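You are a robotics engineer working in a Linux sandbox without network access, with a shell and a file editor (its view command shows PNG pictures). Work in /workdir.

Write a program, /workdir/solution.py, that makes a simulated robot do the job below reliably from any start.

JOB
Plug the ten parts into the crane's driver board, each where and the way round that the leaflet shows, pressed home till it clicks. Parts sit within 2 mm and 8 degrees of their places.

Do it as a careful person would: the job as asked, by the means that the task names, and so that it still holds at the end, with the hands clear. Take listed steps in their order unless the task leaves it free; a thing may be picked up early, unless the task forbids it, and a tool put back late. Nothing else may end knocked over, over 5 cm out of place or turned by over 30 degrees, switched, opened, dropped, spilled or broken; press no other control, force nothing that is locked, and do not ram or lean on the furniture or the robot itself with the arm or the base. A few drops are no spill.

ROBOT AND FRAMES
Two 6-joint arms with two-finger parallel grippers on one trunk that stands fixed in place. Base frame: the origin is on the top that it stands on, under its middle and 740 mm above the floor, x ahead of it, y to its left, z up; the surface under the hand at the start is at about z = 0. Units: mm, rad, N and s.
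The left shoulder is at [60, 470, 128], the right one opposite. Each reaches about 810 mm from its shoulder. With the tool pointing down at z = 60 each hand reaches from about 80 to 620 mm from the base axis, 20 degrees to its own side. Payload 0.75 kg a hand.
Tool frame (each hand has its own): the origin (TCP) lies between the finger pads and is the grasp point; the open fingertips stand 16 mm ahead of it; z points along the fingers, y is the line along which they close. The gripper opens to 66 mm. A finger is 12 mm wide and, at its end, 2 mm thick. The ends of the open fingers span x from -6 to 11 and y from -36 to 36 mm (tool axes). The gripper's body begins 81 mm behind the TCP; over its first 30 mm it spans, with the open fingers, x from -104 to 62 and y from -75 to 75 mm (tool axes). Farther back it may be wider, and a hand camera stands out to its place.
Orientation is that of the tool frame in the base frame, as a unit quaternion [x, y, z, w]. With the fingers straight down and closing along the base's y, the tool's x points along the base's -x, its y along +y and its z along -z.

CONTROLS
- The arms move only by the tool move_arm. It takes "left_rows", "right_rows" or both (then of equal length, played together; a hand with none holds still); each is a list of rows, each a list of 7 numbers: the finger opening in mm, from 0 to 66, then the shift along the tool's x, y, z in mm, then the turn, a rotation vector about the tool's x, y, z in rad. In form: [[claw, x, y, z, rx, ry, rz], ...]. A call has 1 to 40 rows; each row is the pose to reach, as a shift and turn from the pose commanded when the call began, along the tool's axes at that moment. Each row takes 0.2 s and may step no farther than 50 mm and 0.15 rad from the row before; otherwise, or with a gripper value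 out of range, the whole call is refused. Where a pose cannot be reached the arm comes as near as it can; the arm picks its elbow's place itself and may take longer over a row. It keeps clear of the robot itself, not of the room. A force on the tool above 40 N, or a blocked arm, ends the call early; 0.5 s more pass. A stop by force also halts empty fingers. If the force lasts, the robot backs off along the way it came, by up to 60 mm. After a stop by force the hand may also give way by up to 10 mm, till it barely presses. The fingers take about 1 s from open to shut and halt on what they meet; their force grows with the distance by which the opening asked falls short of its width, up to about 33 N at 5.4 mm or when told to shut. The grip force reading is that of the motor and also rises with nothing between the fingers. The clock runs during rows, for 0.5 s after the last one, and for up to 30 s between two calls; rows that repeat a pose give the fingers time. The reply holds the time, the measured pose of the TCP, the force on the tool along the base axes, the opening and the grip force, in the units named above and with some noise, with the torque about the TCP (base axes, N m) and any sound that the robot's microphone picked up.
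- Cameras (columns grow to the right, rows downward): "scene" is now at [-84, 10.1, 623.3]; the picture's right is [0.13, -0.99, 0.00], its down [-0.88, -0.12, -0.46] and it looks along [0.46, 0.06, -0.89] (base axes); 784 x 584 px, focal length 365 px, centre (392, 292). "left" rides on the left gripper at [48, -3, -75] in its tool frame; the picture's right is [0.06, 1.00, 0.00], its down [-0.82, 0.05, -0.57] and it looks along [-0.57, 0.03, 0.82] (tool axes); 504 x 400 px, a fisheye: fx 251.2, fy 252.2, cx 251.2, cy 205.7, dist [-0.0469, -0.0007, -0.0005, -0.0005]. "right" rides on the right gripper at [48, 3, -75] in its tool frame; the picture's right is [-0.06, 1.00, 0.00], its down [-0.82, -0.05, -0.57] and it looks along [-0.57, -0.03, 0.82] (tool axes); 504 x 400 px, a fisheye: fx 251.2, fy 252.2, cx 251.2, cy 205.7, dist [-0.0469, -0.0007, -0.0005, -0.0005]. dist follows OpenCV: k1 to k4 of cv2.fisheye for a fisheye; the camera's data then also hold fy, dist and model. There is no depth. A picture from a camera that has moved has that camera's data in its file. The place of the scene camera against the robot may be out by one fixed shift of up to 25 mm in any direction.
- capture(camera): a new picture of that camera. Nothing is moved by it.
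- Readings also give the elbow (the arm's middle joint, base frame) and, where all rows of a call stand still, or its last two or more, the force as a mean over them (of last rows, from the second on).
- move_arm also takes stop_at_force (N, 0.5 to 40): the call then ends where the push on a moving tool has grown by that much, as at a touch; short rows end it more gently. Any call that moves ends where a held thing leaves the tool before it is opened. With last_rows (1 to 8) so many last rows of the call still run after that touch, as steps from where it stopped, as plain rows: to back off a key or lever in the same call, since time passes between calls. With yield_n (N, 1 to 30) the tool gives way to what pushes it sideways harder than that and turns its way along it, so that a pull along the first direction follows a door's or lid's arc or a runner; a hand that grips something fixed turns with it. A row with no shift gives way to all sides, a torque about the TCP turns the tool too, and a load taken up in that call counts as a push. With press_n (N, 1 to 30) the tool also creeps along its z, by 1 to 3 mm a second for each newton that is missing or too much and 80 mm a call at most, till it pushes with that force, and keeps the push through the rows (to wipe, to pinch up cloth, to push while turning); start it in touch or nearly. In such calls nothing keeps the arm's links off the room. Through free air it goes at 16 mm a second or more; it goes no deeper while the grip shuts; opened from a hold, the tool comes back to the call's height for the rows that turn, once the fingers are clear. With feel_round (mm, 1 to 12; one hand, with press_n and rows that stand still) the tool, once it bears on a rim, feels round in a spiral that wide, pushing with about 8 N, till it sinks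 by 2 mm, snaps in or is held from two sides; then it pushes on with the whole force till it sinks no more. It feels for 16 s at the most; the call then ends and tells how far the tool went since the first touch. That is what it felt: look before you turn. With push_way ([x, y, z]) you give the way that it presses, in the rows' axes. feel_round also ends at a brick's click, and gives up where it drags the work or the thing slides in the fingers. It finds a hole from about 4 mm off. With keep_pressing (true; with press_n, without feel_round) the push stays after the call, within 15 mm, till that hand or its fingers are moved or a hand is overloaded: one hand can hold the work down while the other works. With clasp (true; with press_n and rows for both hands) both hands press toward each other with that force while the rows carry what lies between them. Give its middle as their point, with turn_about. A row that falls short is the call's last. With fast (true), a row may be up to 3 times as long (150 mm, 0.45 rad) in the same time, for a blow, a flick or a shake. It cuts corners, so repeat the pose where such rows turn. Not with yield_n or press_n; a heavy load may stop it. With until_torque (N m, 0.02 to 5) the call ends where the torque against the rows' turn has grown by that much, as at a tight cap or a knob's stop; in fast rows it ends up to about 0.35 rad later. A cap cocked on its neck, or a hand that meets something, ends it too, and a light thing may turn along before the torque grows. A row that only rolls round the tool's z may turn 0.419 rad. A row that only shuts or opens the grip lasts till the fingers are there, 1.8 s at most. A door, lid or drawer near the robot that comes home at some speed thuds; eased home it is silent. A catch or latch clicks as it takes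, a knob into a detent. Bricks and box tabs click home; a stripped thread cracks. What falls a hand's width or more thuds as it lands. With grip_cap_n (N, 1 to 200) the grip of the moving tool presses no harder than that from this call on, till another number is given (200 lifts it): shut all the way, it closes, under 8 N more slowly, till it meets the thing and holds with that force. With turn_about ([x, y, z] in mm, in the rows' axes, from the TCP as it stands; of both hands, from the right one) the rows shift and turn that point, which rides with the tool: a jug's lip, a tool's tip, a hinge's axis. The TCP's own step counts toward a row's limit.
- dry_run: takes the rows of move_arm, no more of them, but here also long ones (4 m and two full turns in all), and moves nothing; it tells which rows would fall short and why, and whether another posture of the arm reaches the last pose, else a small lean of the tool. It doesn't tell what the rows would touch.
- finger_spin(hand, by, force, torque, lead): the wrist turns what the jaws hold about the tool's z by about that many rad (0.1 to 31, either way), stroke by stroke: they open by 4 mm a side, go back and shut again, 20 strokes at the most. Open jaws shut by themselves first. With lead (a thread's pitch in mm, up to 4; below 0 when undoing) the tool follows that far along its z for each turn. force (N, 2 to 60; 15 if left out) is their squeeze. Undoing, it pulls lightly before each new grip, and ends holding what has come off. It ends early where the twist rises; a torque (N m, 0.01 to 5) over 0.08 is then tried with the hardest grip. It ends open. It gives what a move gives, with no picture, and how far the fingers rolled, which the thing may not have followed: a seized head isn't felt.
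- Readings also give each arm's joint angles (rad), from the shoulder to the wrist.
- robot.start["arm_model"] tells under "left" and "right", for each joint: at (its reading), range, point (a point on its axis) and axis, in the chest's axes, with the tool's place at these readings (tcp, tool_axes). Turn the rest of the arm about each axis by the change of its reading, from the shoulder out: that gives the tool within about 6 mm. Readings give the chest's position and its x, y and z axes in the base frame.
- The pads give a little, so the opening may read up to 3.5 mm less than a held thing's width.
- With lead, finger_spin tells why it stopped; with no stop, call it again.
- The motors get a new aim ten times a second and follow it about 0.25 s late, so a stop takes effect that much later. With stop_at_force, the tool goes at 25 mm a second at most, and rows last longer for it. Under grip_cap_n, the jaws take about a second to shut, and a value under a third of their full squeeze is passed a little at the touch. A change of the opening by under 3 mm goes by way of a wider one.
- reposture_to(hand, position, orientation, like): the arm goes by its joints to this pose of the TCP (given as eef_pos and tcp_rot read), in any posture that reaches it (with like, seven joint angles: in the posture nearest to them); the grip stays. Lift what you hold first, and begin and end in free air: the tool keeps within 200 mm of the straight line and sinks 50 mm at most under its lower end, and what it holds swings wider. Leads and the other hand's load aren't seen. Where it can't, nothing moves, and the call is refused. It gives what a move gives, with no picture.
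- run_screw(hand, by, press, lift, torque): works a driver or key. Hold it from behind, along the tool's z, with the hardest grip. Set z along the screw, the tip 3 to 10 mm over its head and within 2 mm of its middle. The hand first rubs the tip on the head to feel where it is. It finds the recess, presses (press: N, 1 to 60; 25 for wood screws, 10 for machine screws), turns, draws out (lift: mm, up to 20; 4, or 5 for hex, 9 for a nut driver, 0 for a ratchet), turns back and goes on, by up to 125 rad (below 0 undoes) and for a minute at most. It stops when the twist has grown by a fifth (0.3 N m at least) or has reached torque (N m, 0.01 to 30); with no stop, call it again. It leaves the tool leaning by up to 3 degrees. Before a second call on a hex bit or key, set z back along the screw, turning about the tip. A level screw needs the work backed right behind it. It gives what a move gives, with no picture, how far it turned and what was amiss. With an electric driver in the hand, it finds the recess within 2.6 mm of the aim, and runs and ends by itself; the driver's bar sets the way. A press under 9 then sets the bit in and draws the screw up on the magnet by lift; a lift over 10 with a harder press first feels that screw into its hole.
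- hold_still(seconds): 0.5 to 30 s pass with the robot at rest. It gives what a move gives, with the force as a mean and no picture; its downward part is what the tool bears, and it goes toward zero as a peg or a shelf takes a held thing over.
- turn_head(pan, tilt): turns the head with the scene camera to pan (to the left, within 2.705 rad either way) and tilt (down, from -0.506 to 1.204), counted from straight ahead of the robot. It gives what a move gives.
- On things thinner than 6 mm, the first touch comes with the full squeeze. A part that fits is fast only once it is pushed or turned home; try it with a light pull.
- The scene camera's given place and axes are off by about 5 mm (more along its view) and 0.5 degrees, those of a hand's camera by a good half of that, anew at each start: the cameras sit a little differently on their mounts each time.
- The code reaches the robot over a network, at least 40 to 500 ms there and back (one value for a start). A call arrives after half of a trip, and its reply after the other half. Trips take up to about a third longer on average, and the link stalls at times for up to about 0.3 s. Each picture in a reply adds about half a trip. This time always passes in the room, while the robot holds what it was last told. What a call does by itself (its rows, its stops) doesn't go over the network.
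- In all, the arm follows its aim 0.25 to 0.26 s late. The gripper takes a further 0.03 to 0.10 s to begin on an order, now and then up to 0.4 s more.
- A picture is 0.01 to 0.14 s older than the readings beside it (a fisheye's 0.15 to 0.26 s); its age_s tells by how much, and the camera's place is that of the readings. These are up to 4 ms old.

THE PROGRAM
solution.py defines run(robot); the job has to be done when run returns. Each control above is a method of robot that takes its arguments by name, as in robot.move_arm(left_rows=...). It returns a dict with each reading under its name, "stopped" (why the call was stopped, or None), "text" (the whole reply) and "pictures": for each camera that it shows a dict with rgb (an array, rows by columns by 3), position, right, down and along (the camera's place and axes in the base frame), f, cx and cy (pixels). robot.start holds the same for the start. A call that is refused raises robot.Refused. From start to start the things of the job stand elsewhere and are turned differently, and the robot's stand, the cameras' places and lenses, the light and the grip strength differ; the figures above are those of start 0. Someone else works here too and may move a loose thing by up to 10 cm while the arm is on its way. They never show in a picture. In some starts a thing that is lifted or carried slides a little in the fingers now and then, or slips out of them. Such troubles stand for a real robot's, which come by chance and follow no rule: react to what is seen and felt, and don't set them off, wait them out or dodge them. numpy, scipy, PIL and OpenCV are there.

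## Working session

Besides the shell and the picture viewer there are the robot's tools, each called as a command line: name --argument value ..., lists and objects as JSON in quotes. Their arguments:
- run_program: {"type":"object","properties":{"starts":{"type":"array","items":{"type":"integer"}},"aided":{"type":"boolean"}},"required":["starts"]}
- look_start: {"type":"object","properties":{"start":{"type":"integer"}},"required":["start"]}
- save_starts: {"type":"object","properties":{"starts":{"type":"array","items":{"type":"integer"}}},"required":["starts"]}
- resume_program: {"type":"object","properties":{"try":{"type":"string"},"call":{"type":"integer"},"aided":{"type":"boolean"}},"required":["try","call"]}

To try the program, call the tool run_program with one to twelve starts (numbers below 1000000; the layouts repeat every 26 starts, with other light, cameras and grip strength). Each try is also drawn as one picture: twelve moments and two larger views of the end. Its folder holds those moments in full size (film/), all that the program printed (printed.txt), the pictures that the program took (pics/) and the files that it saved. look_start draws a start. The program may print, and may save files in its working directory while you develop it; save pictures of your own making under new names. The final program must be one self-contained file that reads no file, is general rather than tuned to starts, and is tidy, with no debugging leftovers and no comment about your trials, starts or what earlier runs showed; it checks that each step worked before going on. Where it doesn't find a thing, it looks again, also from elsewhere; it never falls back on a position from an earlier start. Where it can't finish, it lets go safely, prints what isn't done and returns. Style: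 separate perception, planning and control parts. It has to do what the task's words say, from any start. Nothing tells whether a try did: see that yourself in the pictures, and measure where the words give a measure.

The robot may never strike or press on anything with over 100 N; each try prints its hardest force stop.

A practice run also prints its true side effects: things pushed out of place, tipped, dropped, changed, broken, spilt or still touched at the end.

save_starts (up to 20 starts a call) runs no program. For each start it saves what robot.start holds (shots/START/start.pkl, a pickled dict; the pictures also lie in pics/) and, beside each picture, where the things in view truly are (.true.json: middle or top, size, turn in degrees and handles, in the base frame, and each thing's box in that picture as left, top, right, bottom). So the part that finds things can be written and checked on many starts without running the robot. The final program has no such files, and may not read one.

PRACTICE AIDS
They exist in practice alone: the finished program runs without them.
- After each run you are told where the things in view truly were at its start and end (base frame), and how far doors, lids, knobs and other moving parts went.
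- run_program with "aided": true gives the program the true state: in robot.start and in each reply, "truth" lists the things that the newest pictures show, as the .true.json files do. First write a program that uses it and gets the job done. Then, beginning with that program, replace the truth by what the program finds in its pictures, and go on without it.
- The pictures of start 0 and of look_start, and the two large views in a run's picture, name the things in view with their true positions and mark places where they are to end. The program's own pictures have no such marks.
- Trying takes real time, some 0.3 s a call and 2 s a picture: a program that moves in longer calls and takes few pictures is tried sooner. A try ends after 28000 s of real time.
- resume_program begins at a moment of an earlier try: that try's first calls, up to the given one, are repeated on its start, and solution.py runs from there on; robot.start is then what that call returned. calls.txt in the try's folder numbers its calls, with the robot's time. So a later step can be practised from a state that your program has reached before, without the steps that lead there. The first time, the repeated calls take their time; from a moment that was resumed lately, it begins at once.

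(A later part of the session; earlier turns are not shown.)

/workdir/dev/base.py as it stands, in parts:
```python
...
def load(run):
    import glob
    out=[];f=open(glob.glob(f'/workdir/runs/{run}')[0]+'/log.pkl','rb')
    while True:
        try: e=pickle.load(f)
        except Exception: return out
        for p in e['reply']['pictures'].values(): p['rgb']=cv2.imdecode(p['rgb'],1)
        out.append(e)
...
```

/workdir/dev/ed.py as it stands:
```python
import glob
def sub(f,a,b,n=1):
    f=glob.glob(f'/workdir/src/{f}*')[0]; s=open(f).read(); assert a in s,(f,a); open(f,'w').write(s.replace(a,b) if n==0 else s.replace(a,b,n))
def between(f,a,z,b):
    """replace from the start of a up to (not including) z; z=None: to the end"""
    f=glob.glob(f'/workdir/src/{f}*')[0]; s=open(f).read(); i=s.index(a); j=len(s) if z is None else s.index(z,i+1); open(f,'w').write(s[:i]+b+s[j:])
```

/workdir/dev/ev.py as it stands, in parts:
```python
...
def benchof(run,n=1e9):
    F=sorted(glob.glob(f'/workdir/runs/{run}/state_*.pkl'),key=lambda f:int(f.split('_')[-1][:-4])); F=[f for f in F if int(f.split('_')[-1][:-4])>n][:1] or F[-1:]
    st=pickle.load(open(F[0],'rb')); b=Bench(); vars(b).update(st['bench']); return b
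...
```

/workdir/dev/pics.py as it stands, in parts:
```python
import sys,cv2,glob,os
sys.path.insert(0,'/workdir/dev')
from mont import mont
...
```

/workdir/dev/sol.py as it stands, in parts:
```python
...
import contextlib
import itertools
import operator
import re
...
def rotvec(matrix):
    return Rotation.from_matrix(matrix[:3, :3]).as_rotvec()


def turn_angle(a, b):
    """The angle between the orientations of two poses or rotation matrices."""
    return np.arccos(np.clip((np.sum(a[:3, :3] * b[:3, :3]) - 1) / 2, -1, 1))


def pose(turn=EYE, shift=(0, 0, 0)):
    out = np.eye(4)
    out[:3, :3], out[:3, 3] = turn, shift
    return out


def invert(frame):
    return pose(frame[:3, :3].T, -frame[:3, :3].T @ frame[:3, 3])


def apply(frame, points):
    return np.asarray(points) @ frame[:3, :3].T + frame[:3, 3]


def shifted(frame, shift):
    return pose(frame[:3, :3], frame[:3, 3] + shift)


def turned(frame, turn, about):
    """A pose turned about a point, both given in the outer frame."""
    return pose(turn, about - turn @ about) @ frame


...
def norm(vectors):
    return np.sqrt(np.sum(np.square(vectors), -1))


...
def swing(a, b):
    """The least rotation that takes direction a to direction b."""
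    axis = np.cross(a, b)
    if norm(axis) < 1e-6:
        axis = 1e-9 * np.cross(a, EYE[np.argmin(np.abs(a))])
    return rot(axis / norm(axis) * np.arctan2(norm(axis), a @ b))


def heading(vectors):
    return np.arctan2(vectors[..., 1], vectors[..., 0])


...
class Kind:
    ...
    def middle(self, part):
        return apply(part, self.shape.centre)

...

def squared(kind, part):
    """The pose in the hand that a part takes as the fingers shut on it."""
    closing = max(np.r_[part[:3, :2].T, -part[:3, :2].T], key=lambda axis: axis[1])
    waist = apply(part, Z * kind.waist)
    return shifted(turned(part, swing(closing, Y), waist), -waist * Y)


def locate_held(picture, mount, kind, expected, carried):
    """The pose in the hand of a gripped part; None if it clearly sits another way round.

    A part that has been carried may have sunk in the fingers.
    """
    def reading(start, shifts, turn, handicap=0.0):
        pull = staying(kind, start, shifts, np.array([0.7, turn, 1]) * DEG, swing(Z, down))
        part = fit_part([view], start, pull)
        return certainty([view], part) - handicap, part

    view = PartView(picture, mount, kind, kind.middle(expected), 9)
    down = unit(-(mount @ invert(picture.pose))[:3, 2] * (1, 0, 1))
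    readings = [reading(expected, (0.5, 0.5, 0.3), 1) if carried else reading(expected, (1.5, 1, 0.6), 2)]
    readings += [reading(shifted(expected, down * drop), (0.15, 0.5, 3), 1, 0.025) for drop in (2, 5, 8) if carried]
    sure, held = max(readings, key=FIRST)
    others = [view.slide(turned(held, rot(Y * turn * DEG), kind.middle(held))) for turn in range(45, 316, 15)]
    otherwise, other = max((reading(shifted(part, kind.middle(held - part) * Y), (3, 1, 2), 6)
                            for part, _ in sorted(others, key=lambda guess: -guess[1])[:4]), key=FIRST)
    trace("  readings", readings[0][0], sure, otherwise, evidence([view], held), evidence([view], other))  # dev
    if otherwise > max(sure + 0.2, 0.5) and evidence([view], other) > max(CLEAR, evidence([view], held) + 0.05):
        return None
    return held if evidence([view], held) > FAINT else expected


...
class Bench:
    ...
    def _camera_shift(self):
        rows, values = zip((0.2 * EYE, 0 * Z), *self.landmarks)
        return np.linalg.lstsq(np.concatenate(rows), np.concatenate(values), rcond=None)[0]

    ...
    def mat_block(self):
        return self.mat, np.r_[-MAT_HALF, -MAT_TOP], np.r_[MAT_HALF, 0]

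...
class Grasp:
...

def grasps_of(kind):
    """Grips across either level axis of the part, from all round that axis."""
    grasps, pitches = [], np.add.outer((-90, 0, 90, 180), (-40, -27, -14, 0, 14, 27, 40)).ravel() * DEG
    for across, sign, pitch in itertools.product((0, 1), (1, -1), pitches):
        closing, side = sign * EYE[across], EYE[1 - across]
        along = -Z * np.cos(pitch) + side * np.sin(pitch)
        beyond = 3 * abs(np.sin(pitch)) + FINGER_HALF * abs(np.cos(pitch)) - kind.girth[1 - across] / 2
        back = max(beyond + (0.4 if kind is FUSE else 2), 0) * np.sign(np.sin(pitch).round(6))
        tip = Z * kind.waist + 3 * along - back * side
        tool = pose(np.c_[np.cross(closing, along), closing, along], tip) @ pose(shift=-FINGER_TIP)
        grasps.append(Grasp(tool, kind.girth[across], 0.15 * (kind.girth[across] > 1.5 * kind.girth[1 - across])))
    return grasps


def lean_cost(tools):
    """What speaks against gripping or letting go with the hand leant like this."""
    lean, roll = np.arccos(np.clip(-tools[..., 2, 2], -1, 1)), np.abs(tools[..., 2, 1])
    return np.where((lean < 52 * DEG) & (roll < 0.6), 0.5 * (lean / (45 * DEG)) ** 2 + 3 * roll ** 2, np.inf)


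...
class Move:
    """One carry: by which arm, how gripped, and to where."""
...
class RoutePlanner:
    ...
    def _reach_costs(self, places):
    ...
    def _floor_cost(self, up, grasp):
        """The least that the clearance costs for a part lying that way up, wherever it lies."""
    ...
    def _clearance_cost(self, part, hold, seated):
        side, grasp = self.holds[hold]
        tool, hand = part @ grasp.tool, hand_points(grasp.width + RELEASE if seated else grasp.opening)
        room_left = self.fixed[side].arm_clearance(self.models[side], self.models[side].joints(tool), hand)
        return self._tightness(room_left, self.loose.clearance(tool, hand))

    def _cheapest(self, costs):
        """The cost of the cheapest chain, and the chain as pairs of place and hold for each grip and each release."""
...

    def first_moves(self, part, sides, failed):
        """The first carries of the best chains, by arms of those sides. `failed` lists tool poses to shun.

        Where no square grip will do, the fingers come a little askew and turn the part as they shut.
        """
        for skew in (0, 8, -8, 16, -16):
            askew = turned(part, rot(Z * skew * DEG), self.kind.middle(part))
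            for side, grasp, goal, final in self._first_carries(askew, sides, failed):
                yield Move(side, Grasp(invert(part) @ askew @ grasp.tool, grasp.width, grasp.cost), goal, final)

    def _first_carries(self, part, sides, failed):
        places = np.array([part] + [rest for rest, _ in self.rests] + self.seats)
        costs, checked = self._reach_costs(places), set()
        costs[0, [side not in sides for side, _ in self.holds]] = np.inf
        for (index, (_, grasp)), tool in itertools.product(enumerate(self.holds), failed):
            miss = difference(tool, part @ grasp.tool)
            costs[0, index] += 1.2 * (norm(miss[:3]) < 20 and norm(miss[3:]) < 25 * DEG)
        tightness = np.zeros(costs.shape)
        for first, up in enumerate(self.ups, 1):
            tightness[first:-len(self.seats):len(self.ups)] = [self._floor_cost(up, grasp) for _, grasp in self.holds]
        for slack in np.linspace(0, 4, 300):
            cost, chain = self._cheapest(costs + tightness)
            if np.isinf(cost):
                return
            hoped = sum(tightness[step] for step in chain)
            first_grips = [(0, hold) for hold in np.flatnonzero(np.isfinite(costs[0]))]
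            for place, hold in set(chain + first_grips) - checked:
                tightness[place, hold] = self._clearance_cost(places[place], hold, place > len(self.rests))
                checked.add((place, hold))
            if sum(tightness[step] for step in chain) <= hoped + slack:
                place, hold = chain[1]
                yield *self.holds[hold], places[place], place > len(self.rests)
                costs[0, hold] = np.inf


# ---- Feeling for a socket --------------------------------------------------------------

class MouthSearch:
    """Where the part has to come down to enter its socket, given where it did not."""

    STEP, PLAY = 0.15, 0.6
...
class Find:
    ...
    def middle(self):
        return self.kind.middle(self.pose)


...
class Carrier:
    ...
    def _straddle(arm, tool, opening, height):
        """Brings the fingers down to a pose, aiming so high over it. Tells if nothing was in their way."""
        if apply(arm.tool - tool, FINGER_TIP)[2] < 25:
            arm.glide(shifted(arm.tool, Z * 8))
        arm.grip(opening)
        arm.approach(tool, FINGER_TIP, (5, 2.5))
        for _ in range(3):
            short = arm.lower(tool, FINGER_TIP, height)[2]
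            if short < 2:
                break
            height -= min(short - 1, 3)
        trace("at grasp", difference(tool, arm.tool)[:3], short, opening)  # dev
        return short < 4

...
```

```bash
cd /workdir && cat > /tmp/e.py <<'EOF'
import sys; sys.path.insert(0,'/workdir/dev')
from ed import *
sub('43','''            if short < 2:
''','''            if short < 2 or short - height > 8:
''')
sub('00','import itertools\n','import heapq\nimport itertools\n')
between('31','def grasps_of(','def lean_cost','''def gripping(closing, along, tip):
    """The tool's pose with the fingers closing and pointing those ways, and their ends at that point."""
    return pose(np.c_[np.cross(closing, along), closing, along], tip) @ pose(shift=-FINGER_TIP)


def grasps_of(kind):
    """Grips across either level axis of the part, from all round that axis.

    The flat fuse can also be taken end to end, to get it away from what it lies against.
    """
    grasps, pitches = [], np.add.outer((-90, 0, 90, 180), (-40, -27, -14, 0, 14, 27, 40)).ravel() * DEG
    for across, sign, pitch in itertools.product((0, 1), (1, -1), pitches):
        side = EYE[1 - across]
        along = -Z * np.cos(pitch) + side * np.sin(pitch)
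        beyond = 3 * abs(np.sin(pitch)) + FINGER_HALF * abs(np.cos(pitch)) - kind.girth[1 - across] / 2
        back = max(beyond + (0.4 if kind is FUSE else 2), 0) * np.sign(np.sin(pitch).round(6))
        tool = gripping(sign * EYE[across], along, Z * kind.waist + 3 * along - back * side)
        grasps.append(Grasp(tool, kind.girth[across], 0.15 * (kind.girth[across] > 1.5 * kind.girth[1 - across])))
    for closing, down, lean in itertools.product((Z, -Z), (Y, -Y), (-14, 0, 14)) if kind is FUSE else ():
        tip = kind.shape.centre + down * (kind.girth[1] / 2 - 0.4 - FINGER_HALF * abs(np.sin(lean * DEG)))
        grasps.append(Grasp(gripping(closing, rot(Z * lean * DEG) @ down, tip), kind.shape.high[2], 0.4))
    return grasps


''')
between('31','    def first_moves(','# ---- Feeling','''    def first_moves(self, part, sides, failed):
        """The first carries of the best chains, by arms of those sides. `failed` lists tool poses to shun.

        Where no square grip will do, or one has failed, the fingers may come a little askew and turn
        the part as they shut.
        """
        ways = [self._first_carries(part, skew * DEG, sides, failed) for skew in (0, 8, -8, 16, -16)]
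        return (move for _, move in (heapq.merge(*ways, key=FIRST) if failed else itertools.chain(*ways)))

    def _first_carries(self, part, skew, sides, failed):
        """The first carries with the fingers askew by that angle, each with its chain's cost; the cheapest first."""
        askew = turned(part, rot(Z * skew), self.kind.middle(part))
        places = np.array([askew] + [rest for rest, _ in self.rests] + self.seats)
        costs, checked = self._reach_costs(places), set()
        costs[0, [side not in sides for side, _ in self.holds]] = np.inf
        for (index, (_, grasp)), tool in itertools.product(enumerate(self.holds), failed):
            miss = invert(tool) @ askew @ grasp.tool
            if norm(apply(miss, FINGER_TIP) - FINGER_TIP) < 20 and abs(miss[1, 1]) > np.cos(25 * DEG):
                costs[0, index] += 1.2 if turn_angle(miss, EYE) < 25 * DEG else 0.5
        tightness = np.zeros(costs.shape)
        for first, up in enumerate(self.ups, 1):
            tightness[first:-len(self.seats):len(self.ups)] = [self._floor_cost(up, grasp) for _, grasp in self.holds]
        for slack in np.linspace(0, 4, 300):
            cost, chain = self._cheapest(costs + tightness)
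            if np.isinf(cost):
                return
            hoped = sum(tightness[step] for step in chain)
            first_grips = [(0, hold) for hold in np.flatnonzero(np.isfinite(costs[0]))]
            for place, hold in set(chain + first_grips) - checked:
                tightness[place, hold] = self._clearance_cost(places[place], hold, place > len(self.rests))
                checked.add((place, hold))
            worse = sum(tightness[step] for step in chain) - hoped
            if worse <= slack:
                place, hold = chain[1]
                side, grasp = self.holds[hold]
                grasp = Grasp(invert(part) @ askew @ grasp.tool, grasp.width, grasp.cost)
                yield cost + worse + abs(skew), Move(side, grasp, places[place], place > len(self.rests))
                costs[0, hold] = np.inf


''')
between('24','def squared(','def locate_held','''def squared(kind, part):
    """The pose in the hand that a part takes as the fingers shut on it."""
    closing = max(np.r_[part[:3, :3].T, -part[:3, :3].T], key=lambda axis: axis[1])
    part = turned(part, swing(closing, Y), apply(part, Z * kind.waist))
    return shifted(part, -apply(part, kind.shape.centre * Z) * Y)


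''')
sub('25','np.r_[-MAT_HALF, -MAT_TOP]','np.r_[-MAT_HALF, -3 * MAT_TOP]')
EOF
python3 /tmp/e.py && ./mk "only=['FUSE'],resume='026_start125',limit=250" && ls runs/026_start125/state*
```

```text
runs/026_start125/state_103.pkl
runs/026_start125/state_1170.pkl
runs/026_start125/state_167.pkl
runs/026_start125/state_213.pkl
runs/026_start125/state_276.pkl
runs/026_start125/state_36.pkl
runs/026_start125/state_537.pkl
runs/026_start125/state_604.pkl
runs/026_start125/state_670.pkl
runs/026_start125/state_735.pkl
runs/026_start125/state_799.pkl
runs/026_start125/state_865.pkl
```

resume_program --try "026_start125" --call 276

```text
start 125: the program ran to its end; ended at 449 s after 65 calls; force stops 0; side effects: none; picture: runs/027_start125/film.png
truly, at the start (base frame, mm): processor module middle [335.0, -160.0, 15.0], turned -5.0 degrees; amplifier module middle [384.0, -81.0, 18.0], turned 159.0 degrees; amplifier module middle [234.0, -94.0, 12.0], turned 175.0 degrees; display module middle [204.0, -228.0, 8.0], turned 147.0 degrees; plug-in relay middle [452.0, -52.0, 20.0], turned -21.0 degrees; plug-in relay middle [440.0, -201.0, 20.0], turned -159.0 degrees; flat fuse middle [483.0, -140.0, 3.0], turned 25.0 degrees; short terminal plug middle [326.0, -314.0, 11.0], turned -139.0 degrees; long terminal plug middle [266.0, -280.0, 11.0], turned -164.0 degrees; speed knob middle [497.0, -267.0, 8.0], turned 29.0 degrees; socketed circuit board middle [360.0, 125.0, 17.0], turned -90.0 degrees; antistatic parts board middle [360.0, -135.0, 6.0], turned -90.0 degrees; leaflet middle [616.0, 38.0, 133.0], turned -88.0 degrees; blue club t-shirt middle [305.0, -415.0, 31.0], its own corners (two of the hem, then the upper outer ends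) [[301.0, -411.0, 31.0], [307.0, -429.0, 1.0], [326.0, -358.0, 1.0], [361.0, -509.0, 1.0]], the middle of its top edge [374.0, -419.0, 2.0], 19% lying open
truly, at the end (base frame, mm): processor module middle [332.0, 186.0, 29.0], turned -90.0 degrees; amplifier module middle [332.0, 137.0, 32.0], turned -90.0 degrees; amplifier module middle [332.0, 103.0, 32.0], turned -90.0 degrees; display module middle [360.0, 59.0, 28.0], turned -90.0 degrees; plug-in relay middle [452.0, -52.0, 20.0], turned -21.0 degrees; plug-in relay middle [440.0, -201.0, 20.0], turned -159.0 degrees; flat fuse middle [402.0, 167.0, 30.0], turned 90.0 degrees; short terminal plug middle [326.0, -314.0, 11.0], turned -139.0 degrees; long terminal plug middle [266.0, -280.0, 11.0], turned -164.0 degrees; speed knob middle [497.0, -267.0, 8.0], turned 29.0 degrees; blue club t-shirt middle [305.0, -415.0, 31.0], its own corners (two of the hem, then the upper outer ends) [[301.0, -411.0, 31.0], [307.0, -429.0, 1.0], [326.0, -358.0, 1.0], [361.0, -509.0, 1.0]], the middle of its top edge [374.0, -419.0, 2.0], 19% lying open; socketed circuit board middle [360.0, 125.0, 17.0], turned -90.0 degrees; antistatic parts board middle [360.0, -135.0, 6.0], turned -90.0 degrees; yellow duster middle [285.0, 658.0, 16.0], its own corners [[376.0, 755.0, 18.0], [364.0, 699.0, 16.0], [195.0, 579.0, 1.0], [239.0, 732.0, 1.0]], 33% lying open; blue bench towel middle [145.0, 690.0, 16.0], its own corners [[125.0, 685.0, 1.0], [77.0, 613.0, 2.0], [191.0, 600.0, 1.0], [194.0, 841.0, 1.0]], 39% lying open
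seated 5 cpu 4
```

```bash
cd /workdir && ./tr 027_start125 0 999 && ./py dev/ev.py 027_start125:276-345
```

```text
resumed /workdir/runs/026_start125/state_276.pkl
276 0s ===== FUSE cpu 1
282 376s examine flat fuse right [466 -150 8.0] [467 -148 3.1] [0.00 1.00 0.00] 0.59 0.15
283 376s dry 3 [181 -31.1 16.8] every row is in reach
284 376s dry 1 [181 -31.1 62] every row is in reach
284 376s plan right [188 -32.0 2.35] [0.00 1.00 0.00] w 18.9 along [0.24 -0.97 -0.00] [0.22 0.10 -0.97]
286 380s hover [-0.10 0.29 0.02] 0.07 0.61
291 386s at grasp [-2.38 -0.08 -0.05] 0.64 32.9
293 387s   readings 0.93 0.93 0.92 0.53 0.53
293 387s held 18.0 [-0.40 0.34 0.05]
295 389s dry 3 [187 -31.1 47.0] every row is in reach
300 398s put [0.93 2.27 0.97]
303 401s dry 1 [262 -358 200] every row is in reach
305 405s dry 1 [189 -35.6 72] every row is in reach
306 405s dry 1 [189 -35.6 72] every row is in reach
309 409s dry 1 [196 -26.1 78] every row is in reach
310 409s dry 1 [196 -26.1 78] every row is in reach
312 412s examine flat fuse left [192 -26.0 8.0] [190 -30.3 3.3] [-0.00 1.00 -0.00] 0.67 0.16
313 412s dry 3 [188 -19.9 16.9] every row is in reach
314 412s dry 3 [188 -19.9 62] every row is in reach
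314 412s plan left final [0.00 0.00 1.00] w 19 along [0.00 -0.64 -0.77] [-0.39 -0.66 -0.64]
315 412s dry 3 [196 -20.8 47.6] every row is in reach
317 418s hover [-0.13 0.68 -0.02] 0.10 0.75
323 424s at grasp [-0.04 0.54 0.52] -0.25 33
325 426s   readings 1.23 1.23 1.05 0.80 0.65
325 426s held 17.7 [0.98 0.10 -0.26]
327 428s dry 3 [377 161 69] every row is in reach
329 432s   readings 1.34 1.34 0.79 0.80 0.42
329 432s held 17.7 [-0.01 -0.04 -0.00]
334 438s peck [0.00 0.00] [0.02 -0.75 -2.56] 0
340 444s seat [-1.00 0.07 -0.51] 3.2 1.35 0.71 1.35
341 449s end cpu 4
```

View /tmp/a.png

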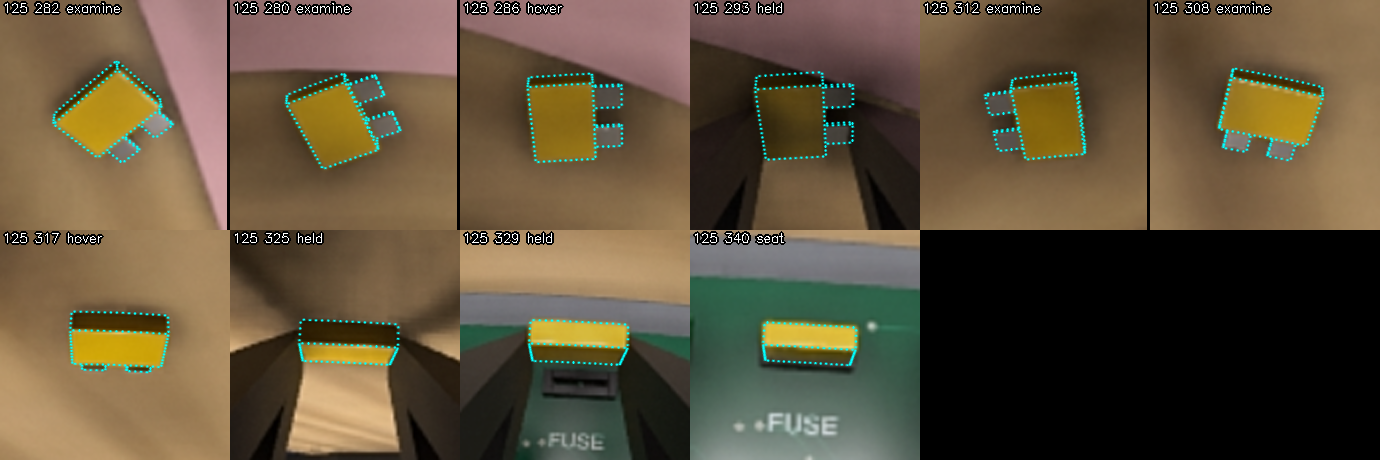

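resume_program --try "026_start125" --call 1170

```text
start 125: the program ran to its end; ended at 1966 s after 251 calls; force stops 4, the hardest at 40 N; side effects: none; picture: runs/028_start125/film.png
truly, at the start (base frame, mm): processor module middle [335.0, -160.0, 15.0], turned -5.0 degrees; amplifier module middle [384.0, -81.0, 18.0], turned 159.0 degrees; amplifier module middle [234.0, -94.0, 12.0], turned 175.0 degrees; display module middle [204.0, -228.0, 8.0], turned 147.0 degrees; plug-in relay middle [452.0, -52.0, 20.0], turned -21.0 degrees; plug-in relay middle [440.0, -201.0, 20.0], turned -159.0 degrees; flat fuse middle [483.0, -140.0, 3.0], turned 25.0 degrees; short terminal plug middle [326.0, -314.0, 11.0], turned -139.0 degrees; long terminal plug middle [266.0, -280.0, 11.0], turned -164.0 degrees; speed knob middle [497.0, -267.0, 8.0], turned 29.0 degrees; socketed circuit board middle [360.0, 125.0, 17.0], turned -90.0 degrees; antistatic parts board middle [360.0, -135.0, 6.0], turned -90.0 degrees; leaflet middle [616.0, 38.0, 133.0], turned -88.0 degrees; blue club t-shirt middle [305.0, -415.0, 31.0], its own corners (two of the hem, then the upper outer ends) [[301.0, -411.0, 31.0], [307.0, -429.0, 1.0], [326.0, -358.0, 1.0], [361.0, -509.0, 1.0]], the middle of its top edge [374.0, -419.0, 2.0], 19% lying open
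truly, at the end (base frame, mm): processor module middle [332.0, 186.0, 29.0], turned -90.0 degrees; amplifier module middle [332.0, 137.0, 32.0], turned -90.0 degrees; amplifier module middle [332.0, 103.0, 32.0], turned -90.0 degrees; display module middle [360.0, 59.0, 28.0], turned -90.0 degrees; plug-in relay middle [396.0, 131.0, 34.0], turned 90.0 degrees; plug-in relay middle [396.0, 99.0, 34.0], turned -90.0 degrees; flat fuse middle [503.0, -130.0, 3.0], turned 2.0 degrees; short terminal plug middle [402.0, 201.0, 31.0], turned -90.0 degrees; long terminal plug middle [404.0, 57.0, 31.0], turned -90.0 degrees; speed knob middle [318.0, 57.0, 34.0], turned 135.0 degrees; antistatic parts board middle [383.0, -117.0, 6.0], turned -88.0 degrees; leaflet middle [621.0, 39.0, 133.0], turned -87.0 degrees; socketed circuit board middle [360.0, 125.0, 17.0], turned -90.0 degrees; yellow duster middle [285.0, 658.0, 16.0], its own corners [[376.0, 755.0, 18.0], [364.0, 699.0, 16.0], [195.0, 579.0, 1.0], [239.0, 732.0, 1.0]], 33% lying open; blue club t-shirt middle [305.0, -415.0, 31.0], its own corners (two of the hem, then the upper outer ends) [[301.0, -411.0, 31.0], [307.0, -429.0, 1.0], [326.0, -358.0, 1.0], [361.0, -509.0, 1.0]], the middle of its top edge [374.0, -419.0, 2.0], 19% lying open; blue bench towel middle [145.0, 690.0, 16.0], its own corners [[125.0, 685.0, 1.0], [77.0, 613.0, 2.0], [191.0, 600.0, 1.0], [194.0, 841.0, 1.0]], 39% lying open
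FUSE: the fingers do not get down beside the flat fuse
FUSE: the fingers do not get down beside the flat fuse
FUSE: the fingers do not get down beside the flat fuse
FUSE: the fingers do not get down beside the flat fuse
FUSE: the fingers do not get down beside the flat fuse
FUSE: the fingers do not get down beside the flat fuse
FUSE: the fingers do not get down beside the flat fuse
call limit
seated 9 cpu 19
```

```bash
cd /workdir && ./tr 028_start125 0 9999 | grep -v dry; for s in 116 123 124 127; do n=$(grep PRINT runs/026_start$s/trace.txt | head -1 | cut -d' ' -f1); echo "== $s $n"; ./tr 026_start$s $((n-14)) $((n+22)) | grep -v dry; done
```

```text
resumed /workdir/runs/026_start125/state_1170.pkl
1170 0s ===== FUSE cpu 1
1176 1563s examine flat fuse right [486 -140 8.0] [487 -138 2.70] [0.00 1.00 -0.00] 0.55 0.13
1178 1563s plan right [206 20.0 2.35] [0.00 1.00 0.00] w 18.9 along [0.00 -1.00 0.00] [0.00 0.00 -1.00]
1180 1569s hover [0.07 -0.39 0.01] 0.47 0.65
1187 1582s at grasp [2.73 -1.25 -18.2] 18.3 32.9
1195 1595s at grasp [2.42 -1.37 -16.7] 16.8 24.9
1203 1608s at grasp [1.85 -1.70 -17.4] 17.5 21.9
1203 1608s PRINT FUSE: the fingers do not get down beside the flat fuse
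1211 1622s examine flat fuse right [486 -142 8.0] [488 -138 2.69] [0.00 1.00 -0.00] 0.58 0.11
1213 1622s plan right [206 76 2.35] [0.00 1.00 0.00] w 19 along [-0.00 -1.00 -0.00] [0.00 0.00 -1.00]
1215 1626s hover [0.10 0.09 -0.01] 0.43 0.59
1222 1638s at grasp [-1.59 -1.78 -14.6] 14.5 33
1230 1651s at grasp [-0.80 -1.53 -16.2] 16.2 25
1236 1660s at grasp [-0.55 -0.72 -14.0] 14.0 22
1236 1660s PRINT FUSE: the fingers do not get down beside the flat fuse
1244 1673s examine flat fuse right [486 -140 8.0] [488 -138 3.2] [0.00 1.00 -0.00] 0.58 0.14
1246 1673s plan right [206 76 2.35] [0.00 1.00 0.00] w 18.9 along [0.24 -0.97 0.00] [0.24 0.01 -0.97]
1248 1677s hover [-0.07 0.12 0.01] 0.29 0.47
1255 1690s at grasp [-4.6 0.75 -14.5] 15.2 32.9
1263 1703s at grasp [-4.6 0.06 -15.2] 15.9 24.9
1269 1713s at grasp [-6.1 1.68 -15.6] 16.6 21.9
1269 1713s PRINT FUSE: the fingers do not get down beside the flat fuse
1277 1725s examine flat fuse right [488 -140 8.0] [487 -139 4.7] [0.00 1.00 -0.00] 0.49 0.09
1279 1725s plan right [202 -36.0 2.35] [0.00 1.00 0.00] w 19 along [0.00 -1.00 -0.00] [0.00 0.00 -1.00]
1281 1733s hover [0.66 0.62 -0.03] 0.52 0.51
1288 1745s at grasp [1.29 1.59 -16.3] 16.4 33
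1295 1757s at grasp [1.09 1.89 -16.5] 16.6 25
1301 1767s at grasp [0.62 1.17 -15.0] 15.1 22
1301 1767s PRINT FUSE: the fingers do not get down beside the flat fuse
1309 1781s examine flat fuse right [486 -140 8.0] [487 -138 2.91] [0.00 1.00 -0.00] 0.57 0.13
1311 1781s plan right [206 20.0 2.35] [0.00 1.00 0.00] w 18.9 along [0.00 -1.00 0.00] [0.00 0.00 -1.00]
1313 1787s hover [0.42 -0.10 0.01] 0.57 0.71
1320 1800s at grasp [0.91 -0.83 -15.4] 15.5 32.9
1328 1813s at grasp [2.13 -1.09 -17.5] 17.6 24.9
1336 1826s at grasp [1.11 -1.03 -15.2] 15.3 21.9
1336 1826s PRINT FUSE: the fingers do not get down beside the flat fuse
1344 1840s examine flat fuse right [486 -140 8.0] [488 -138 2.35] [0.00 1.00 -0.00] 0.50 0.12
1346 1840s plan right [206 76 2.35] [0.00 1.00 0.00] w 19 along [0.00 -0.89 -0.45] [-0.01 0.45 -0.89]
1348 1844s hover [0.13 0.16 -0.01] 0.15 0.68
1353 1853s at grasp [-6.5 0.25 -12.2] 13.9 33
1361 1866s at grasp [-7.7 -0.47 -13.2] 15.3 25
1369 1880s at grasp [-7.6 0.60 -13.3] 15.3 22
1369 1880s PRINT FUSE: the fingers do not get down beside the flat fuse
1377 1892s examine flat fuse right [486 -140 8.0] [487 -138 3.1] [0.00 1.00 -0.00] 0.56 0.13
1379 1892s plan right [206 76 2.35] [0.00 1.00 0.00] w 18.9 along [0.24 -0.97 -0.00] [0.24 0.01 -0.97]
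1381 1897s hover [0.31 -0.04 0.02] 0.05 0.51
1388 1910s at grasp [-6.9 1.09 -16.7] 17.9 32.9
1396 1923s at grasp [-7.6 1.61 -17.1] 18.4 24.9
1404 1937s at grasp [-5.8 1.22 -16.6] 17.5 21.9
1404 1937s PRINT FUSE: the fingers do not get down beside the flat fuse
1412 1950s examine flat fuse right [486 -142 8.0] [488 -138 2.92] [0.00 1.00 -0.00] 0.54 0.13
1414 1950s plan right [206 20.0 2.35] [0.00 1.00 0.00] w 19 along [0.00 -0.89 -0.45] [-0.01 0.45 -0.89]
1416 1956s hover [0.06 0.16 -0.02] 0.23 0.60
1421 1966s end cpu 19
== 116 269
255 475s seat [0.26 -0.08 0.43] 2.07 1.07 0.58 1.07
255 475s ===== 5 V cpu 32
261 489s examine short terminal plug left [232 96 8.0] [233 101 10.5] [-0.00 -0.00 1.00] 0.51 0.40
261 489s plan left final [0.00 -0.00 1.00] w 14 along [0.00 -0.00 -1.00] [0.00 0.00 -1.00]
263 494s hover [0.07 0.29 0.02] 0.35 0.61
268 501s at grasp [-1.36 0.39 -1.23] 1.20 28
269 503s PRINT 5 V: the short terminal plug is not square in the fingers, which are 0 mm apart
277 518s examine short terminal plug left [216 152 8.0] [217 156 10.2] [-0.00 -0.00 1.00] 0.53 0.35
277 518s plan left final [0.00 -0.00 1.00] w 14 along [-0.00 -0.00 -1.00] [0.00 -0.00 -1.00]
279 523s hover [0.06 0.08 0.05] 0.38 0.63
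284 531s at grasp [0.17 0.58 0.43] -0.43 28
286 533s   readings 0.73 0.73 0.78 0.52 0.35
286 533s held 12.8 [0.49 -0.30 0.07]
289 538s   readings 1.02 1.02 0.81 0.54 0.38
289 538s held 12.8 [-0.08 -0.02 -0.02]
== 123 378
366 536s examine short terminal plug left [216 22.0 10.4] [218 25.0 10.4] [0.00 -0.00 1.00] 0.48 0.19
368 536s plan left final [0.00 -0.00 1.00] w 13.2 along [0.00 0.00 -1.00] [0.00 -0.00 -1.00]
371 542s hover [-0.14 -0.12 0.01] 0.44 0.52
376 548s at grasp [-0.08 0.36 -0.26] 0.26 27.2
378 550s   readings 0.57 0.57 1.03 0.39 0.50
378 550s held 12.1 None
378 550s PRINT 5 V: the short terminal plug does not sit in the fingers as it should
386 560s put [0.45 -1.77 -0.13]
399 576s examine short terminal plug left [218 18.0 8.0] [219 22.6 10.9] [0.00 0.00 1.00] 0.48 0.49
== 124 215
202 276s examine flat fuse right [474 -76 8.0] [471 -78 9.6] [-0.04 0.85 -0.53] 0.43 0.05
204 282s examine flat fuse right [471 -78 9.6] [471 -78 8.7] [-0.03 0.83 -0.56] 0.41 0.03
206 290s examine flat fuse right [471 -78 8.7] [471 -78 8.9] [-0.03 0.82 -0.57] 0.41 0.06
206 290s plan right [304 20.0 8.3] [0.00 1.00 0.00] w 19 along [0.00 -0.77 0.64] [0.09 -0.04 -1.00]
208 296s hover [-0.76 0.22 -0.04] 0.08 0.42
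213 302s at grasp [-1.86 1.48 0.35] -0.25 33
215 303s   readings 0.81 0.81 1.16 0.41 0.61
215 303s held 18.0 None
215 303s PRINT FUSE: the flat fuse does not sit in the fingers as it should
222 312s put [0.89 0.03 -0.15]
230 324s examine flat fuse right [476 -76 8.0] [473 -76 7.3] [-0.01 0.89 -0.45] 0.45 0.09
230 324s plan right [298 20.0 8.3] [0.00 1.00 0.00] w 19 along [-0.00 -0.89 0.45] [0.00 -0.01 -1.00]
232 329s hover [-0.19 -0.59 0.03] 0.12 0.47
237 334s at grasp [0.88 -1.00 0.71] -0.70 33
== 127 317
304 434s peck [0.00 0.00] [0.01 -0.31 -3.2] 0
309 439s   readings 0.06 0.06 0.37 0.28 0.31
309 439s held 17.8 [0.03 0.04 0.01]
314 445s peck [0.00 0.00] [0.42 0.28 -4.2] 0
317 448s PRINT FUSE: the flat fuse does not go in
324 459s put [-0.05 -1.29 5.6]
332 472s examine flat fuse right [294 -140 8.0] [292 -144 9.0] [0.00 1.00 0.00] 0.52 0.26
337 483s examine flat fuse left [294 -146 9.0] [292 -145 8.9] [0.00 1.00 -0.00] 0.56 0.12
337 483s plan left final [-0.00 0.00 1.00] w 19 along [0.00 -0.64 -0.77] [-0.21 -0.74 -0.64]
339 489s hover [-0.46 -0.53 0.06] 0.01 0.56
```

```bash
cd /workdir && W=200 ./tr 028_start125 1180 1188 all; cat > /tmp/t.py <<'EOF'
from ev import *
for run,n in (('026_start125',200),('026_start125',1100)):
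    b=benchof(run,n); print(b.board[:3,3].round(1), b.mat[:3,3].round(1), [ (f[:3,3].round(1), heading(f[:3,1])/DEG, lo.round(),hi.round()) for f,lo,hi in b.leaflet], b._camera_shift().round(1), LEAFLET_LEAN/DEG, rotvec(b.board)/DEG)
EOF
./py /tmp/t.py; python3 - <<EOF
import json,glob
for f in sorted(glob.glob('shots/21/pics/*scene*.true.json')):
    for t in json.load(open(f)):
        if 'leaflet' in str(t.get('name')): print(t)
EOF
ls runs/028_start125/film
```

```text
1180 1569s hover [0.07 -0.39 0.01] 0.47 0.65
1182 1572s     glide [-0.15 0.39 17.6] [1.07 -1.08 0.36] [3.0 25.0 12.0 9.0 -25.0 6.0]
1183 1573s     glide [1.53 0.64 18.7] [0.96 -1.66 0.02] [3.0 25.0 10.0 12.0 -25.0 6.0]
1184 1575s     glide [2.55 2.47 20.7] [1.42 -1.77 0.02] [3.0 25.0 10.0 11.0 -25.0 6.0]
1185 1577s     lower 5 [2.39 2.33 25.0] [1.31 -1.54 0.03] [3.0 25.0 10.0 9.0 -25.0 6.0] [-0.00 51 -5.0 -1.00 -8.0 1.00]
1186 1579s     lower 2.50 [2.46 2.26 22.0] [1.08 -1.43 0.03] [3.0 25.0 10.0 8.0 -25.0 7.0] [-1.00 49.0 -2.00 1.00 -8.0 -1.00]
1187 1582s     lower -3 [3.1 1.59 18.3] [0.85 -1.43 0.04] [3.0 25.0 10.0 10.0 -25.0 7.0] [-0.00 54 -3.0 0.00 -7.0 1.00]
1187 1582s at grasp [2.73 -1.25 -18.2] 18.3 32.9
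[348.6 119.4  19. ] [ 345.4 -139.8    6. ] [(array([507.4,  13.3,   0. ]), np.float64(91.5), array([   0., -193.,    0.]), array([ 40., 223., 330.])), (array([507.4,  13.3,   0. ]), np.float64(91.5), array([ 160., -193.,    0.]), array([200., 223., 265.]))] [-6.8 -2.  -9.5] 33.0 [  0.15   0.06 -90.91]
[348.7 119.3  19. ] [ 364.3 -122.     6. ] [(array([505.9,  26.5,   0. ]), np.float64(93.0), array([   0., -205.,    0.]), array([ 40., 204., 330.])), (array([505.9,  26.5,   0. ]), np.float64(93.0), array([ 160., -205.,    0.]), array([200., 204., 265.]))] [ -9.3  -2.9 -13.1] 33.0 [  0.15   0.12 -90.86]
00_366s.png
01_431s.png
02_532s.png
03_623s.png
04_730s.png
05_853s.png
06_1052s.png
07_1230s.png
08_1437s.png
09_1615s.png
10_1834s.png
11_1966s.pngTraceback (most recent call last):
  File "<stdin>", line 4, in <module>
AttributeError: 'str' object has no attribute 'get'
```

View /workdir/runs/028_start125/film.png

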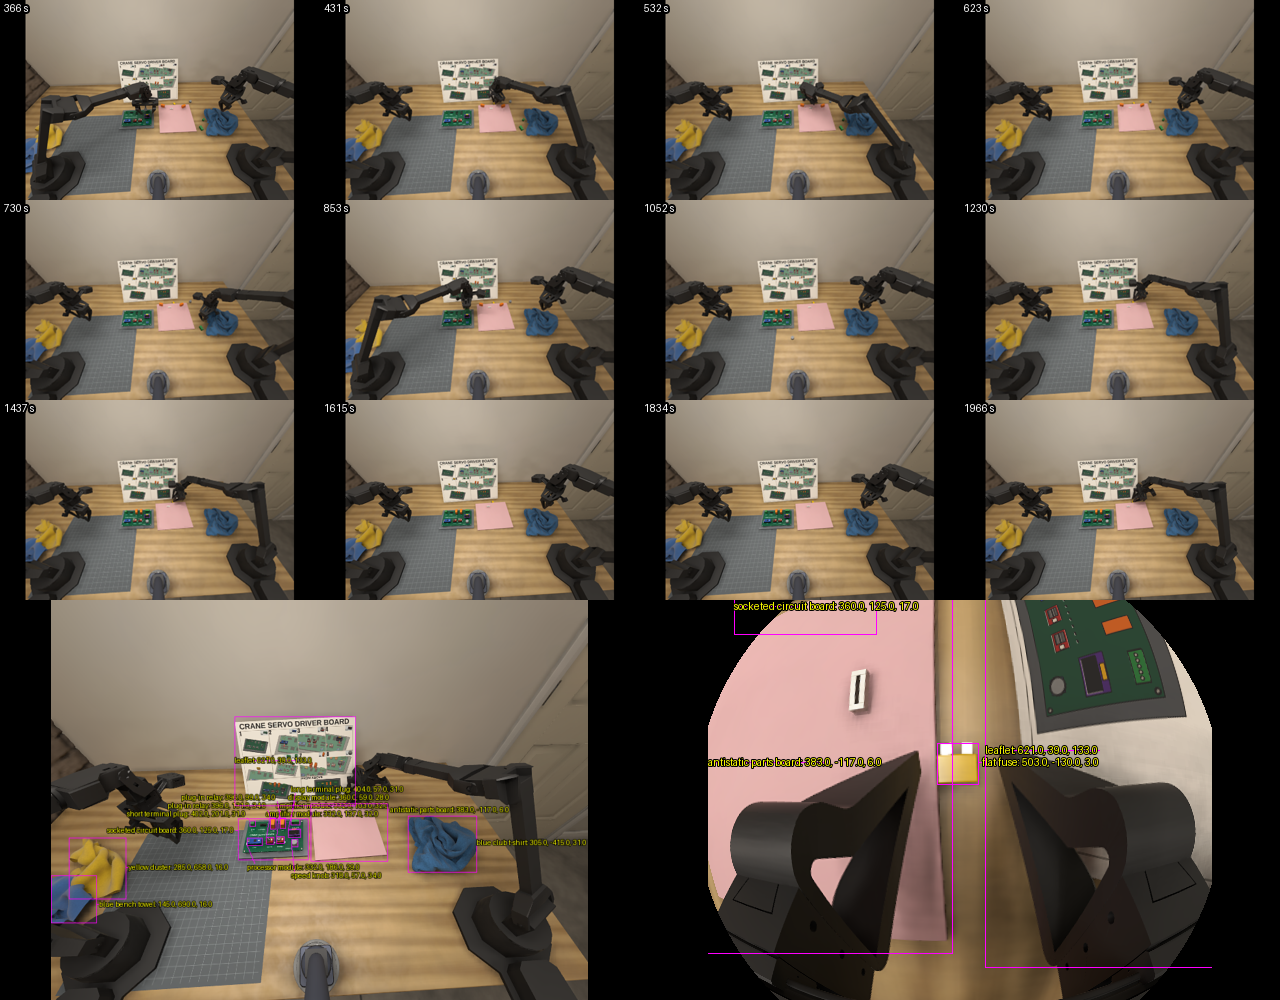

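```bash
cd /workdir && grep -E "at grasp|!!" runs/026_start125/trace.txt | awk '$1>860 || $1=="!!"' | cut -c1-170; W=200 ./tr 026_start125 1036 1062 all
```

```text
   !! 293 stopped in row 5 (right hand): the force on the tool passed its limit at 40 N (the readings are from after the stop); the commanded pose is now the measured one
   !! 400 stopped in row 5 (right hand): the force on the tool passed its limit at 40 N (the readings are from after the stop); the commanded pose is now the measured one
   !! 429 stopped in row 2 (right hand): the force on the tool passed its limit at 40 N (the readings are from after the stop); the commanded pose is now the measured one
882 1110s at grasp [-0.58 -0.63 -5.4] 5.4 33
890 1119s at grasp [0.53 -1.76 -5.2] 5.1 25
900 1130s at grasp [0.68 -1.22 -5.2] 5.1 22
   !! 901 stopped in row 2 (right hand): the force on the tool passed its limit at 40 N (the readings are from after the stop); the commanded pose is now the measured one
921 1161s at grasp [0.43 1.66 -5.3] 5.3 33
929 1170s at grasp [0.64 0.35 -5.5] 5.5 25
937 1180s at grasp [0.02 1.45 -5.1] 5.1 22
956 1207s at grasp [-2.92 -1.12 -4.1] 5.0 33
965 1217s at grasp [-3.0 -1.73 -4.1] 5.1 25
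973 1226s at grasp [-3.1 -1.40 -3.9] 4.9 22
992 1256s at grasp [3.2 1.93 -4.4] 5.6 33
1000 1266s at grasp [3.3 1.51 -4.3] 5.5 25
1008 1275s at grasp [2.10 1.87 -4.3] 5.2 22
1027 1302s at grasp [0.07 -0.90 -5.3] 5.3 33
1035 1316s at grasp [-1.23 -1.96 -11.9] 11.9 25
1045 1334s at grasp [-1.88 -2.98 -11.9] 11.9 22
1066 1371s at grasp [1.14 1.84 -11.2] 11.2 33
1076 1389s at grasp [2.01 2.76 -13.0] 13.1 25
1086 1407s at grasp [1.72 3.0 -12.4] 12.5 22
1107 1442s at grasp [-5.7 -2.55 -9.6] 11.2 33
1117 1459s at grasp [-5.9 -2.10 -9.7] 11.4 25
1127 1477s at grasp [-6.7 -1.52 -9.7] 11.8 22
1148 1514s at grasp [5.9 1.55 -9.1] 10.9 33
1158 1532s at grasp [5.2 1.72 -8.5] 10.0 25
1168 1549s at grasp [6.1 2.05 -9.5] 11.3 22
1189 1584s at grasp [-1.25 -2.16 -11.1] 11.1 33
1199 1600s at grasp [-1.65 -2.80 -12.6] 12.6 25
1038 1320s     glide [1.33 0.43 18.1] [0.91 -1.74 0.08] [3.0 25.0 5.0 11.0 -25.0 7.0]
1039 1321s     glide [1.75 2.49 19.5] [1.48 -1.82 0.09] [2.00 25.0 2.00 10.0 -24.0 7.0]
1040 1322s     glide [2.89 3.1 22.0] [1.40 -1.90 0.16] [2.00 25.0 5.0 10.0 -25.0 8.0]
1041 1325s     lower 5 [3.6 2.29 27.0] [1.24 -1.74 -0.24] [2.00 25.0 5.0 11.0 -25.0 5.0] [1.00 53 0.00 -4.0 -8.0 1.00]
1042 1327s     lower 2.50 [2.96 3.3 24.6] [1.32 -1.49 0.17] [2.00 25.0 5.0 9.0 -25.0 8.0] [0.00 55 2.00 0.00 -5.0 0.00]
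1043 1330s     lower -3 [2.98 2.00 18.7] [0.92 -1.25 0.02] [2.00 25.0 5.0 9.0 -25.0 8.0] [1.00 56 -1.00 -1.00 -5.0 1.00]
1044 1332s     lower -6 [2.69 1.70 12.1] [0.60 -0.93 0.03] [2.00 25.0 5.0 10.0 -23.0 8.0] [0.00 48.0 -0.00 1.00 -10.0 -1.00]
1045 1334s     lower -9 [3.2 2.12 11.9] [0.68 -1.01 0.03] [2.00 25.0 5.0 11.0 -18.0 8.0] [0.00 52 1.00 0.00 -13.0 0.00]
1045 1334s at grasp [-1.88 -2.98 -11.9] 11.9 22
1045 1334s PRINT FUSE: the fingers do not get down beside the flat fuse
1053 1347s examine flat fuse right [486 -140 8.0] [488 -138 2.60] [0.00 1.00 -0.00] 0.52 0.12
1054 1347s dry 3 [199 -29.5 15.4] every row is in reach
1055 1347s dry 1 [199 -29.5 60] every row is in reach
1055 1347s plan right [204 -36.0 2.35] [0.00 1.00 0.00] w 19 along [0.00 -1.00 -0.00] [0.00 0.00 -1.00]
1057 1354s hover [0.18 -0.61 -0.01] 0.35 0.60
1059 1357s     glide [-0.82 -0.65 16.8] [0.80 -1.06 -0.13] [2.00 25.0 12.0 10.0 -25.0 5.0]
1060 1358s     glide [0.20 -0.10 17.2] [0.97 -1.22 0.12] [3.0 25.0 7.0 9.0 -25.0 7.0]
1061 1360s     glide [3.2 1.55 20.8] [1.21 -1.78 0.20] [3.0 25.0 9.0 9.0 -25.0 10.0]
1062 1362s     lower 5 [1.71 2.57 23.7] [1.29 -1.21 0.12] [3.0 25.0 9.0 6.0 -25.0 12.0] [0.00 49.0 -4.0 -1.00 -8.0 1.00]
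```

```bash
cd /workdir && W=200 ./tr 026_start125 1022 1036 all; cat > /tmp/t.py <<'EOF'
import pickle,numpy as np
np.set_printoptions(precision=3,suppress=True,linewidth=200)
f=open('/workdir/runs/026_start125/log.pkl','rb')
while True:
    try: e=pickle.load(f)
    except Exception: break
    if 1026<=e['n']<=1030:
        k=[v for v in e.values() if isinstance(v,dict) and 'right_rows' in v]
        print(e['n'],e['call'],np.array(k[0]['right_rows'])[[0,-1]] if k else '',len(k[0]['right_rows']) if k else '', e['reply'].get('stopped'))
        print('   ',' | '.join(l for l in e['reply']['text'].split('\n') if not l.startswith(('left','chest','head'))))
EOF
./py /tmp/t.py
```

```text
1022 1295s     glide [0.80 0.56 2.36] [0.43 -0.60 0.11] [0.00 3.0 5.0 2.00 -5.0 -5.0]
1023 1296s     lower 5 [-0.65 -0.52 5.7] [0.11 -0.11 0.13] [0.00 3.0 5.0 3.0 -8.0 -3.0] [0.00 21.0 -0.00 -1.00 4.0 1.00]
1024 1297s     lower 2.50 [-0.37 -0.55 5.7] [0.03 -0.03 0.12] [0.00 7.0 5.0 3.0 -12.0 -2.00] [1.00 15.0 5.0 -0.00 -11.0 1.00]
1025 1298s     lower -3 [0.07 -0.50 5.6] [0.19 -0.19 0.29] [0.00 13.0 5.0 5.0 -16.0 1.00] [1.00 28.0 1.00 -1.00 -5.0 3.0]
1026 1300s     lower -6 [0.46 -0.26 5.6] [0.35 -0.18 0.29] [0.00 18.0 5.0 6.0 -18.0 4.0] [2.00 31.0 2.00 -2.00 -13.0 3.0]
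1027 1302s     lower -9 [1.02 0.07 5.3] [0.44 -0.43 0.14] [0.00 23.0 5.0 8.0 -18.0 5.0] [2.00 38.0 -1.00 2.00 -11.0 -0.00]
1027 1302s at grasp [0.07 -0.90 -5.3] 5.3 33
1030 1306s     glide [1.03 -1.56 9.4] [0.67 -0.84 0.26] [4.0 25.0 6.0 6.0 -25.0 13.0]
1031 1308s     lower 5 [0.00 2.00 20.1] [1.16 -1.01 -0.05] [4.0 25.0 6.0 1.00 -25.0 13.0] [-1.00 45.0 2.00 9.0 -9.0 -7.0]
1032 1309s     lower 2.50 [2.82 0.12 19.7] [0.59 -1.74 -0.06] [4.0 25.0 6.0 6.0 -25.0 11.0] [-2.00 46.0 3.0 4.0 -10.0 -1.00]
1033 1312s     lower -3 [3.3 0.70 17.3] [0.84 -1.99 -0.20] [4.0 25.0 6.0 10.0 -25.0 8.0] [-2.00 57 -6.0 2.00 -0.00 -2.00]
1034 1314s     lower -6 [3.8 2.71 14.8] [1.25 -1.90 -0.19] [4.0 25.0 6.0 11.0 -20.0 6.0] [-1.00 51 -2.00 -0.00 -12.0 -1.00]
1035 1316s     lower -9 [2.28 1.50 11.9] [0.84 -1.33 -0.19] [4.0 25.0 6.0 11.0 -19.0 4.0] [-1.00 53 -1.00 -0.00 -14.0 -1.00]
1035 1316s at grasp [-1.23 -1.96 -11.9] 11.9 25
1026 move_arm [[33.    -1.353 -0.613 -3.896  0.005 -0.008  0.002]
 [33.    -1.009 -0.666  4.769  0.001 -0.004  0.003]] 4 None
    time_s: 1300.0 | right_eef_pos: [502.8, -129.6, 23.2] | right_tcp_rot: [0.712, -0.702, -0.015, -0.015] | right_ft_force: [-10.4, -8.7, 23.7] | right_wrist_torque: [-0.65, 0.94, 0.21] | right_grip_width: 34.7 | right_gripper_force: 5.2 | right_joint angles: [0.644, 0.824, 0.0, 0.965, 0.033, 1.326, -0.949] | right_elbow: [268.3, -313.1, 288.0] | right joints allow a turn about the tool's z of: [4.014, -2.094] | stops so far: 4, the hardest at 40 N
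1027 move_arm [[33.    -0.646  0.784 -5.391 -0.001 -0.004  0.002]
 [33.    -0.095  0.772  6.219 -0.007  0.001  0.003]] 5 None
    time_s: 1301.6 | right_eef_pos: [503.3, -129.3, 22.9] | right_tcp_rot: [0.711, -0.703, -0.014, -0.017] | right_ft_force: [-20.4, -17.0, 25.7] | right_wrist_torque: [-0.4, 0.43, 0.24] | right_grip_width: 35.4 | right_gripper_force: 7.3 | right_joint angles: [0.644, 0.824, 0.0, 0.967, 0.035, 1.323, -0.949] | right_elbow: [268.9, -313.8, 288.0] | right joints allow a turn about the tool's z of: [4.014, -2.094] | stops so far: 4, the hardest at 40 N
1028 move_arm [[ 33.     -1.689  -2.326 -15.885   0.019  -0.013  -0.   ]
 [ 33.     -3.405  -4.089 -39.809   0.037  -0.026  -0.002]] 3 None
    time_s: 1303.3 | right_eef_pos: [504.3, -129.2, 43.5] | right_tcp_rot: [0.712, -0.702, -0.014, -0.024] | right_ft_force: [-3.7, -2.0, -8.8] | right_wrist_torque: [0.24, -0.32, -0.03] | right_grip_width: 32.6 | right_gripper_force: 0.0 | right_joint angles: [0.642, 0.798, 0.0, 0.949, 0.033, 1.354, -0.949] | right_elbow: [265.2, -317.0, 294.9] | right joints allow a turn about the tool's z of: [4.014, -2.094] | stops so far: 4, the hardest at 40 N
1029 move_arm [[25.  0.  0.  0.  0.  0.  0.]
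 [25.  0.  0.  0.  0.  0.  0.]] 2 None
    time_s: 1304.5 | right_eef_pos: [504.8, -129.4, 47.2] | right_tcp_rot: [0.712, -0.702, -0.013, -0.023] | right_ft_force: [-5.8, -4.8, -8.3] | right_mean force: [-4.34, -3.24, -8.29] | right_wrist_torque: [0.29, -0.26, -0.04] | right_grip_width: 24.8 | right_gripper_force: 0.1 | right_joint angles: [0.642, 0.796, 0.0, 0.937, 0.033, 1.367, -0.949] | right_elbow: [265.2, -317.0, 294.9] | right joints allow a turn about the tool's z of: [4.014, -2.094] | stops so far: 4, the hardest at 40 N
1030 move_arm [[25.     2.501  3.218  7.555 -0.02   0.017 -0.   ]
 [25.     4.055  6.694 25.899 -0.03   0.027  0.005]] 3 None
    time_s: 1305.7 | right_eef_pos: [503.2, -131.0, 38.1] | right_tcp_rot: [0.712, -0.702, -0.013, -0.021] | right_ft_force: [13.1, 10.5, 3.5] | right_wrist_torque: [-0.31, 0.3, 0.04] | right_grip_width: 24.8 | right_gripper_force: 0.0 | right_joint angles: [0.642, 0.796, 0.0, 0.967, 0.031, 1.342, -0.949] | right_elbow: [265.2, -317.0, 294.9] | right joints allow a turn about the tool's z of: [4.014, -2.094] | stops so far: 4, the hardest at 40 N
```

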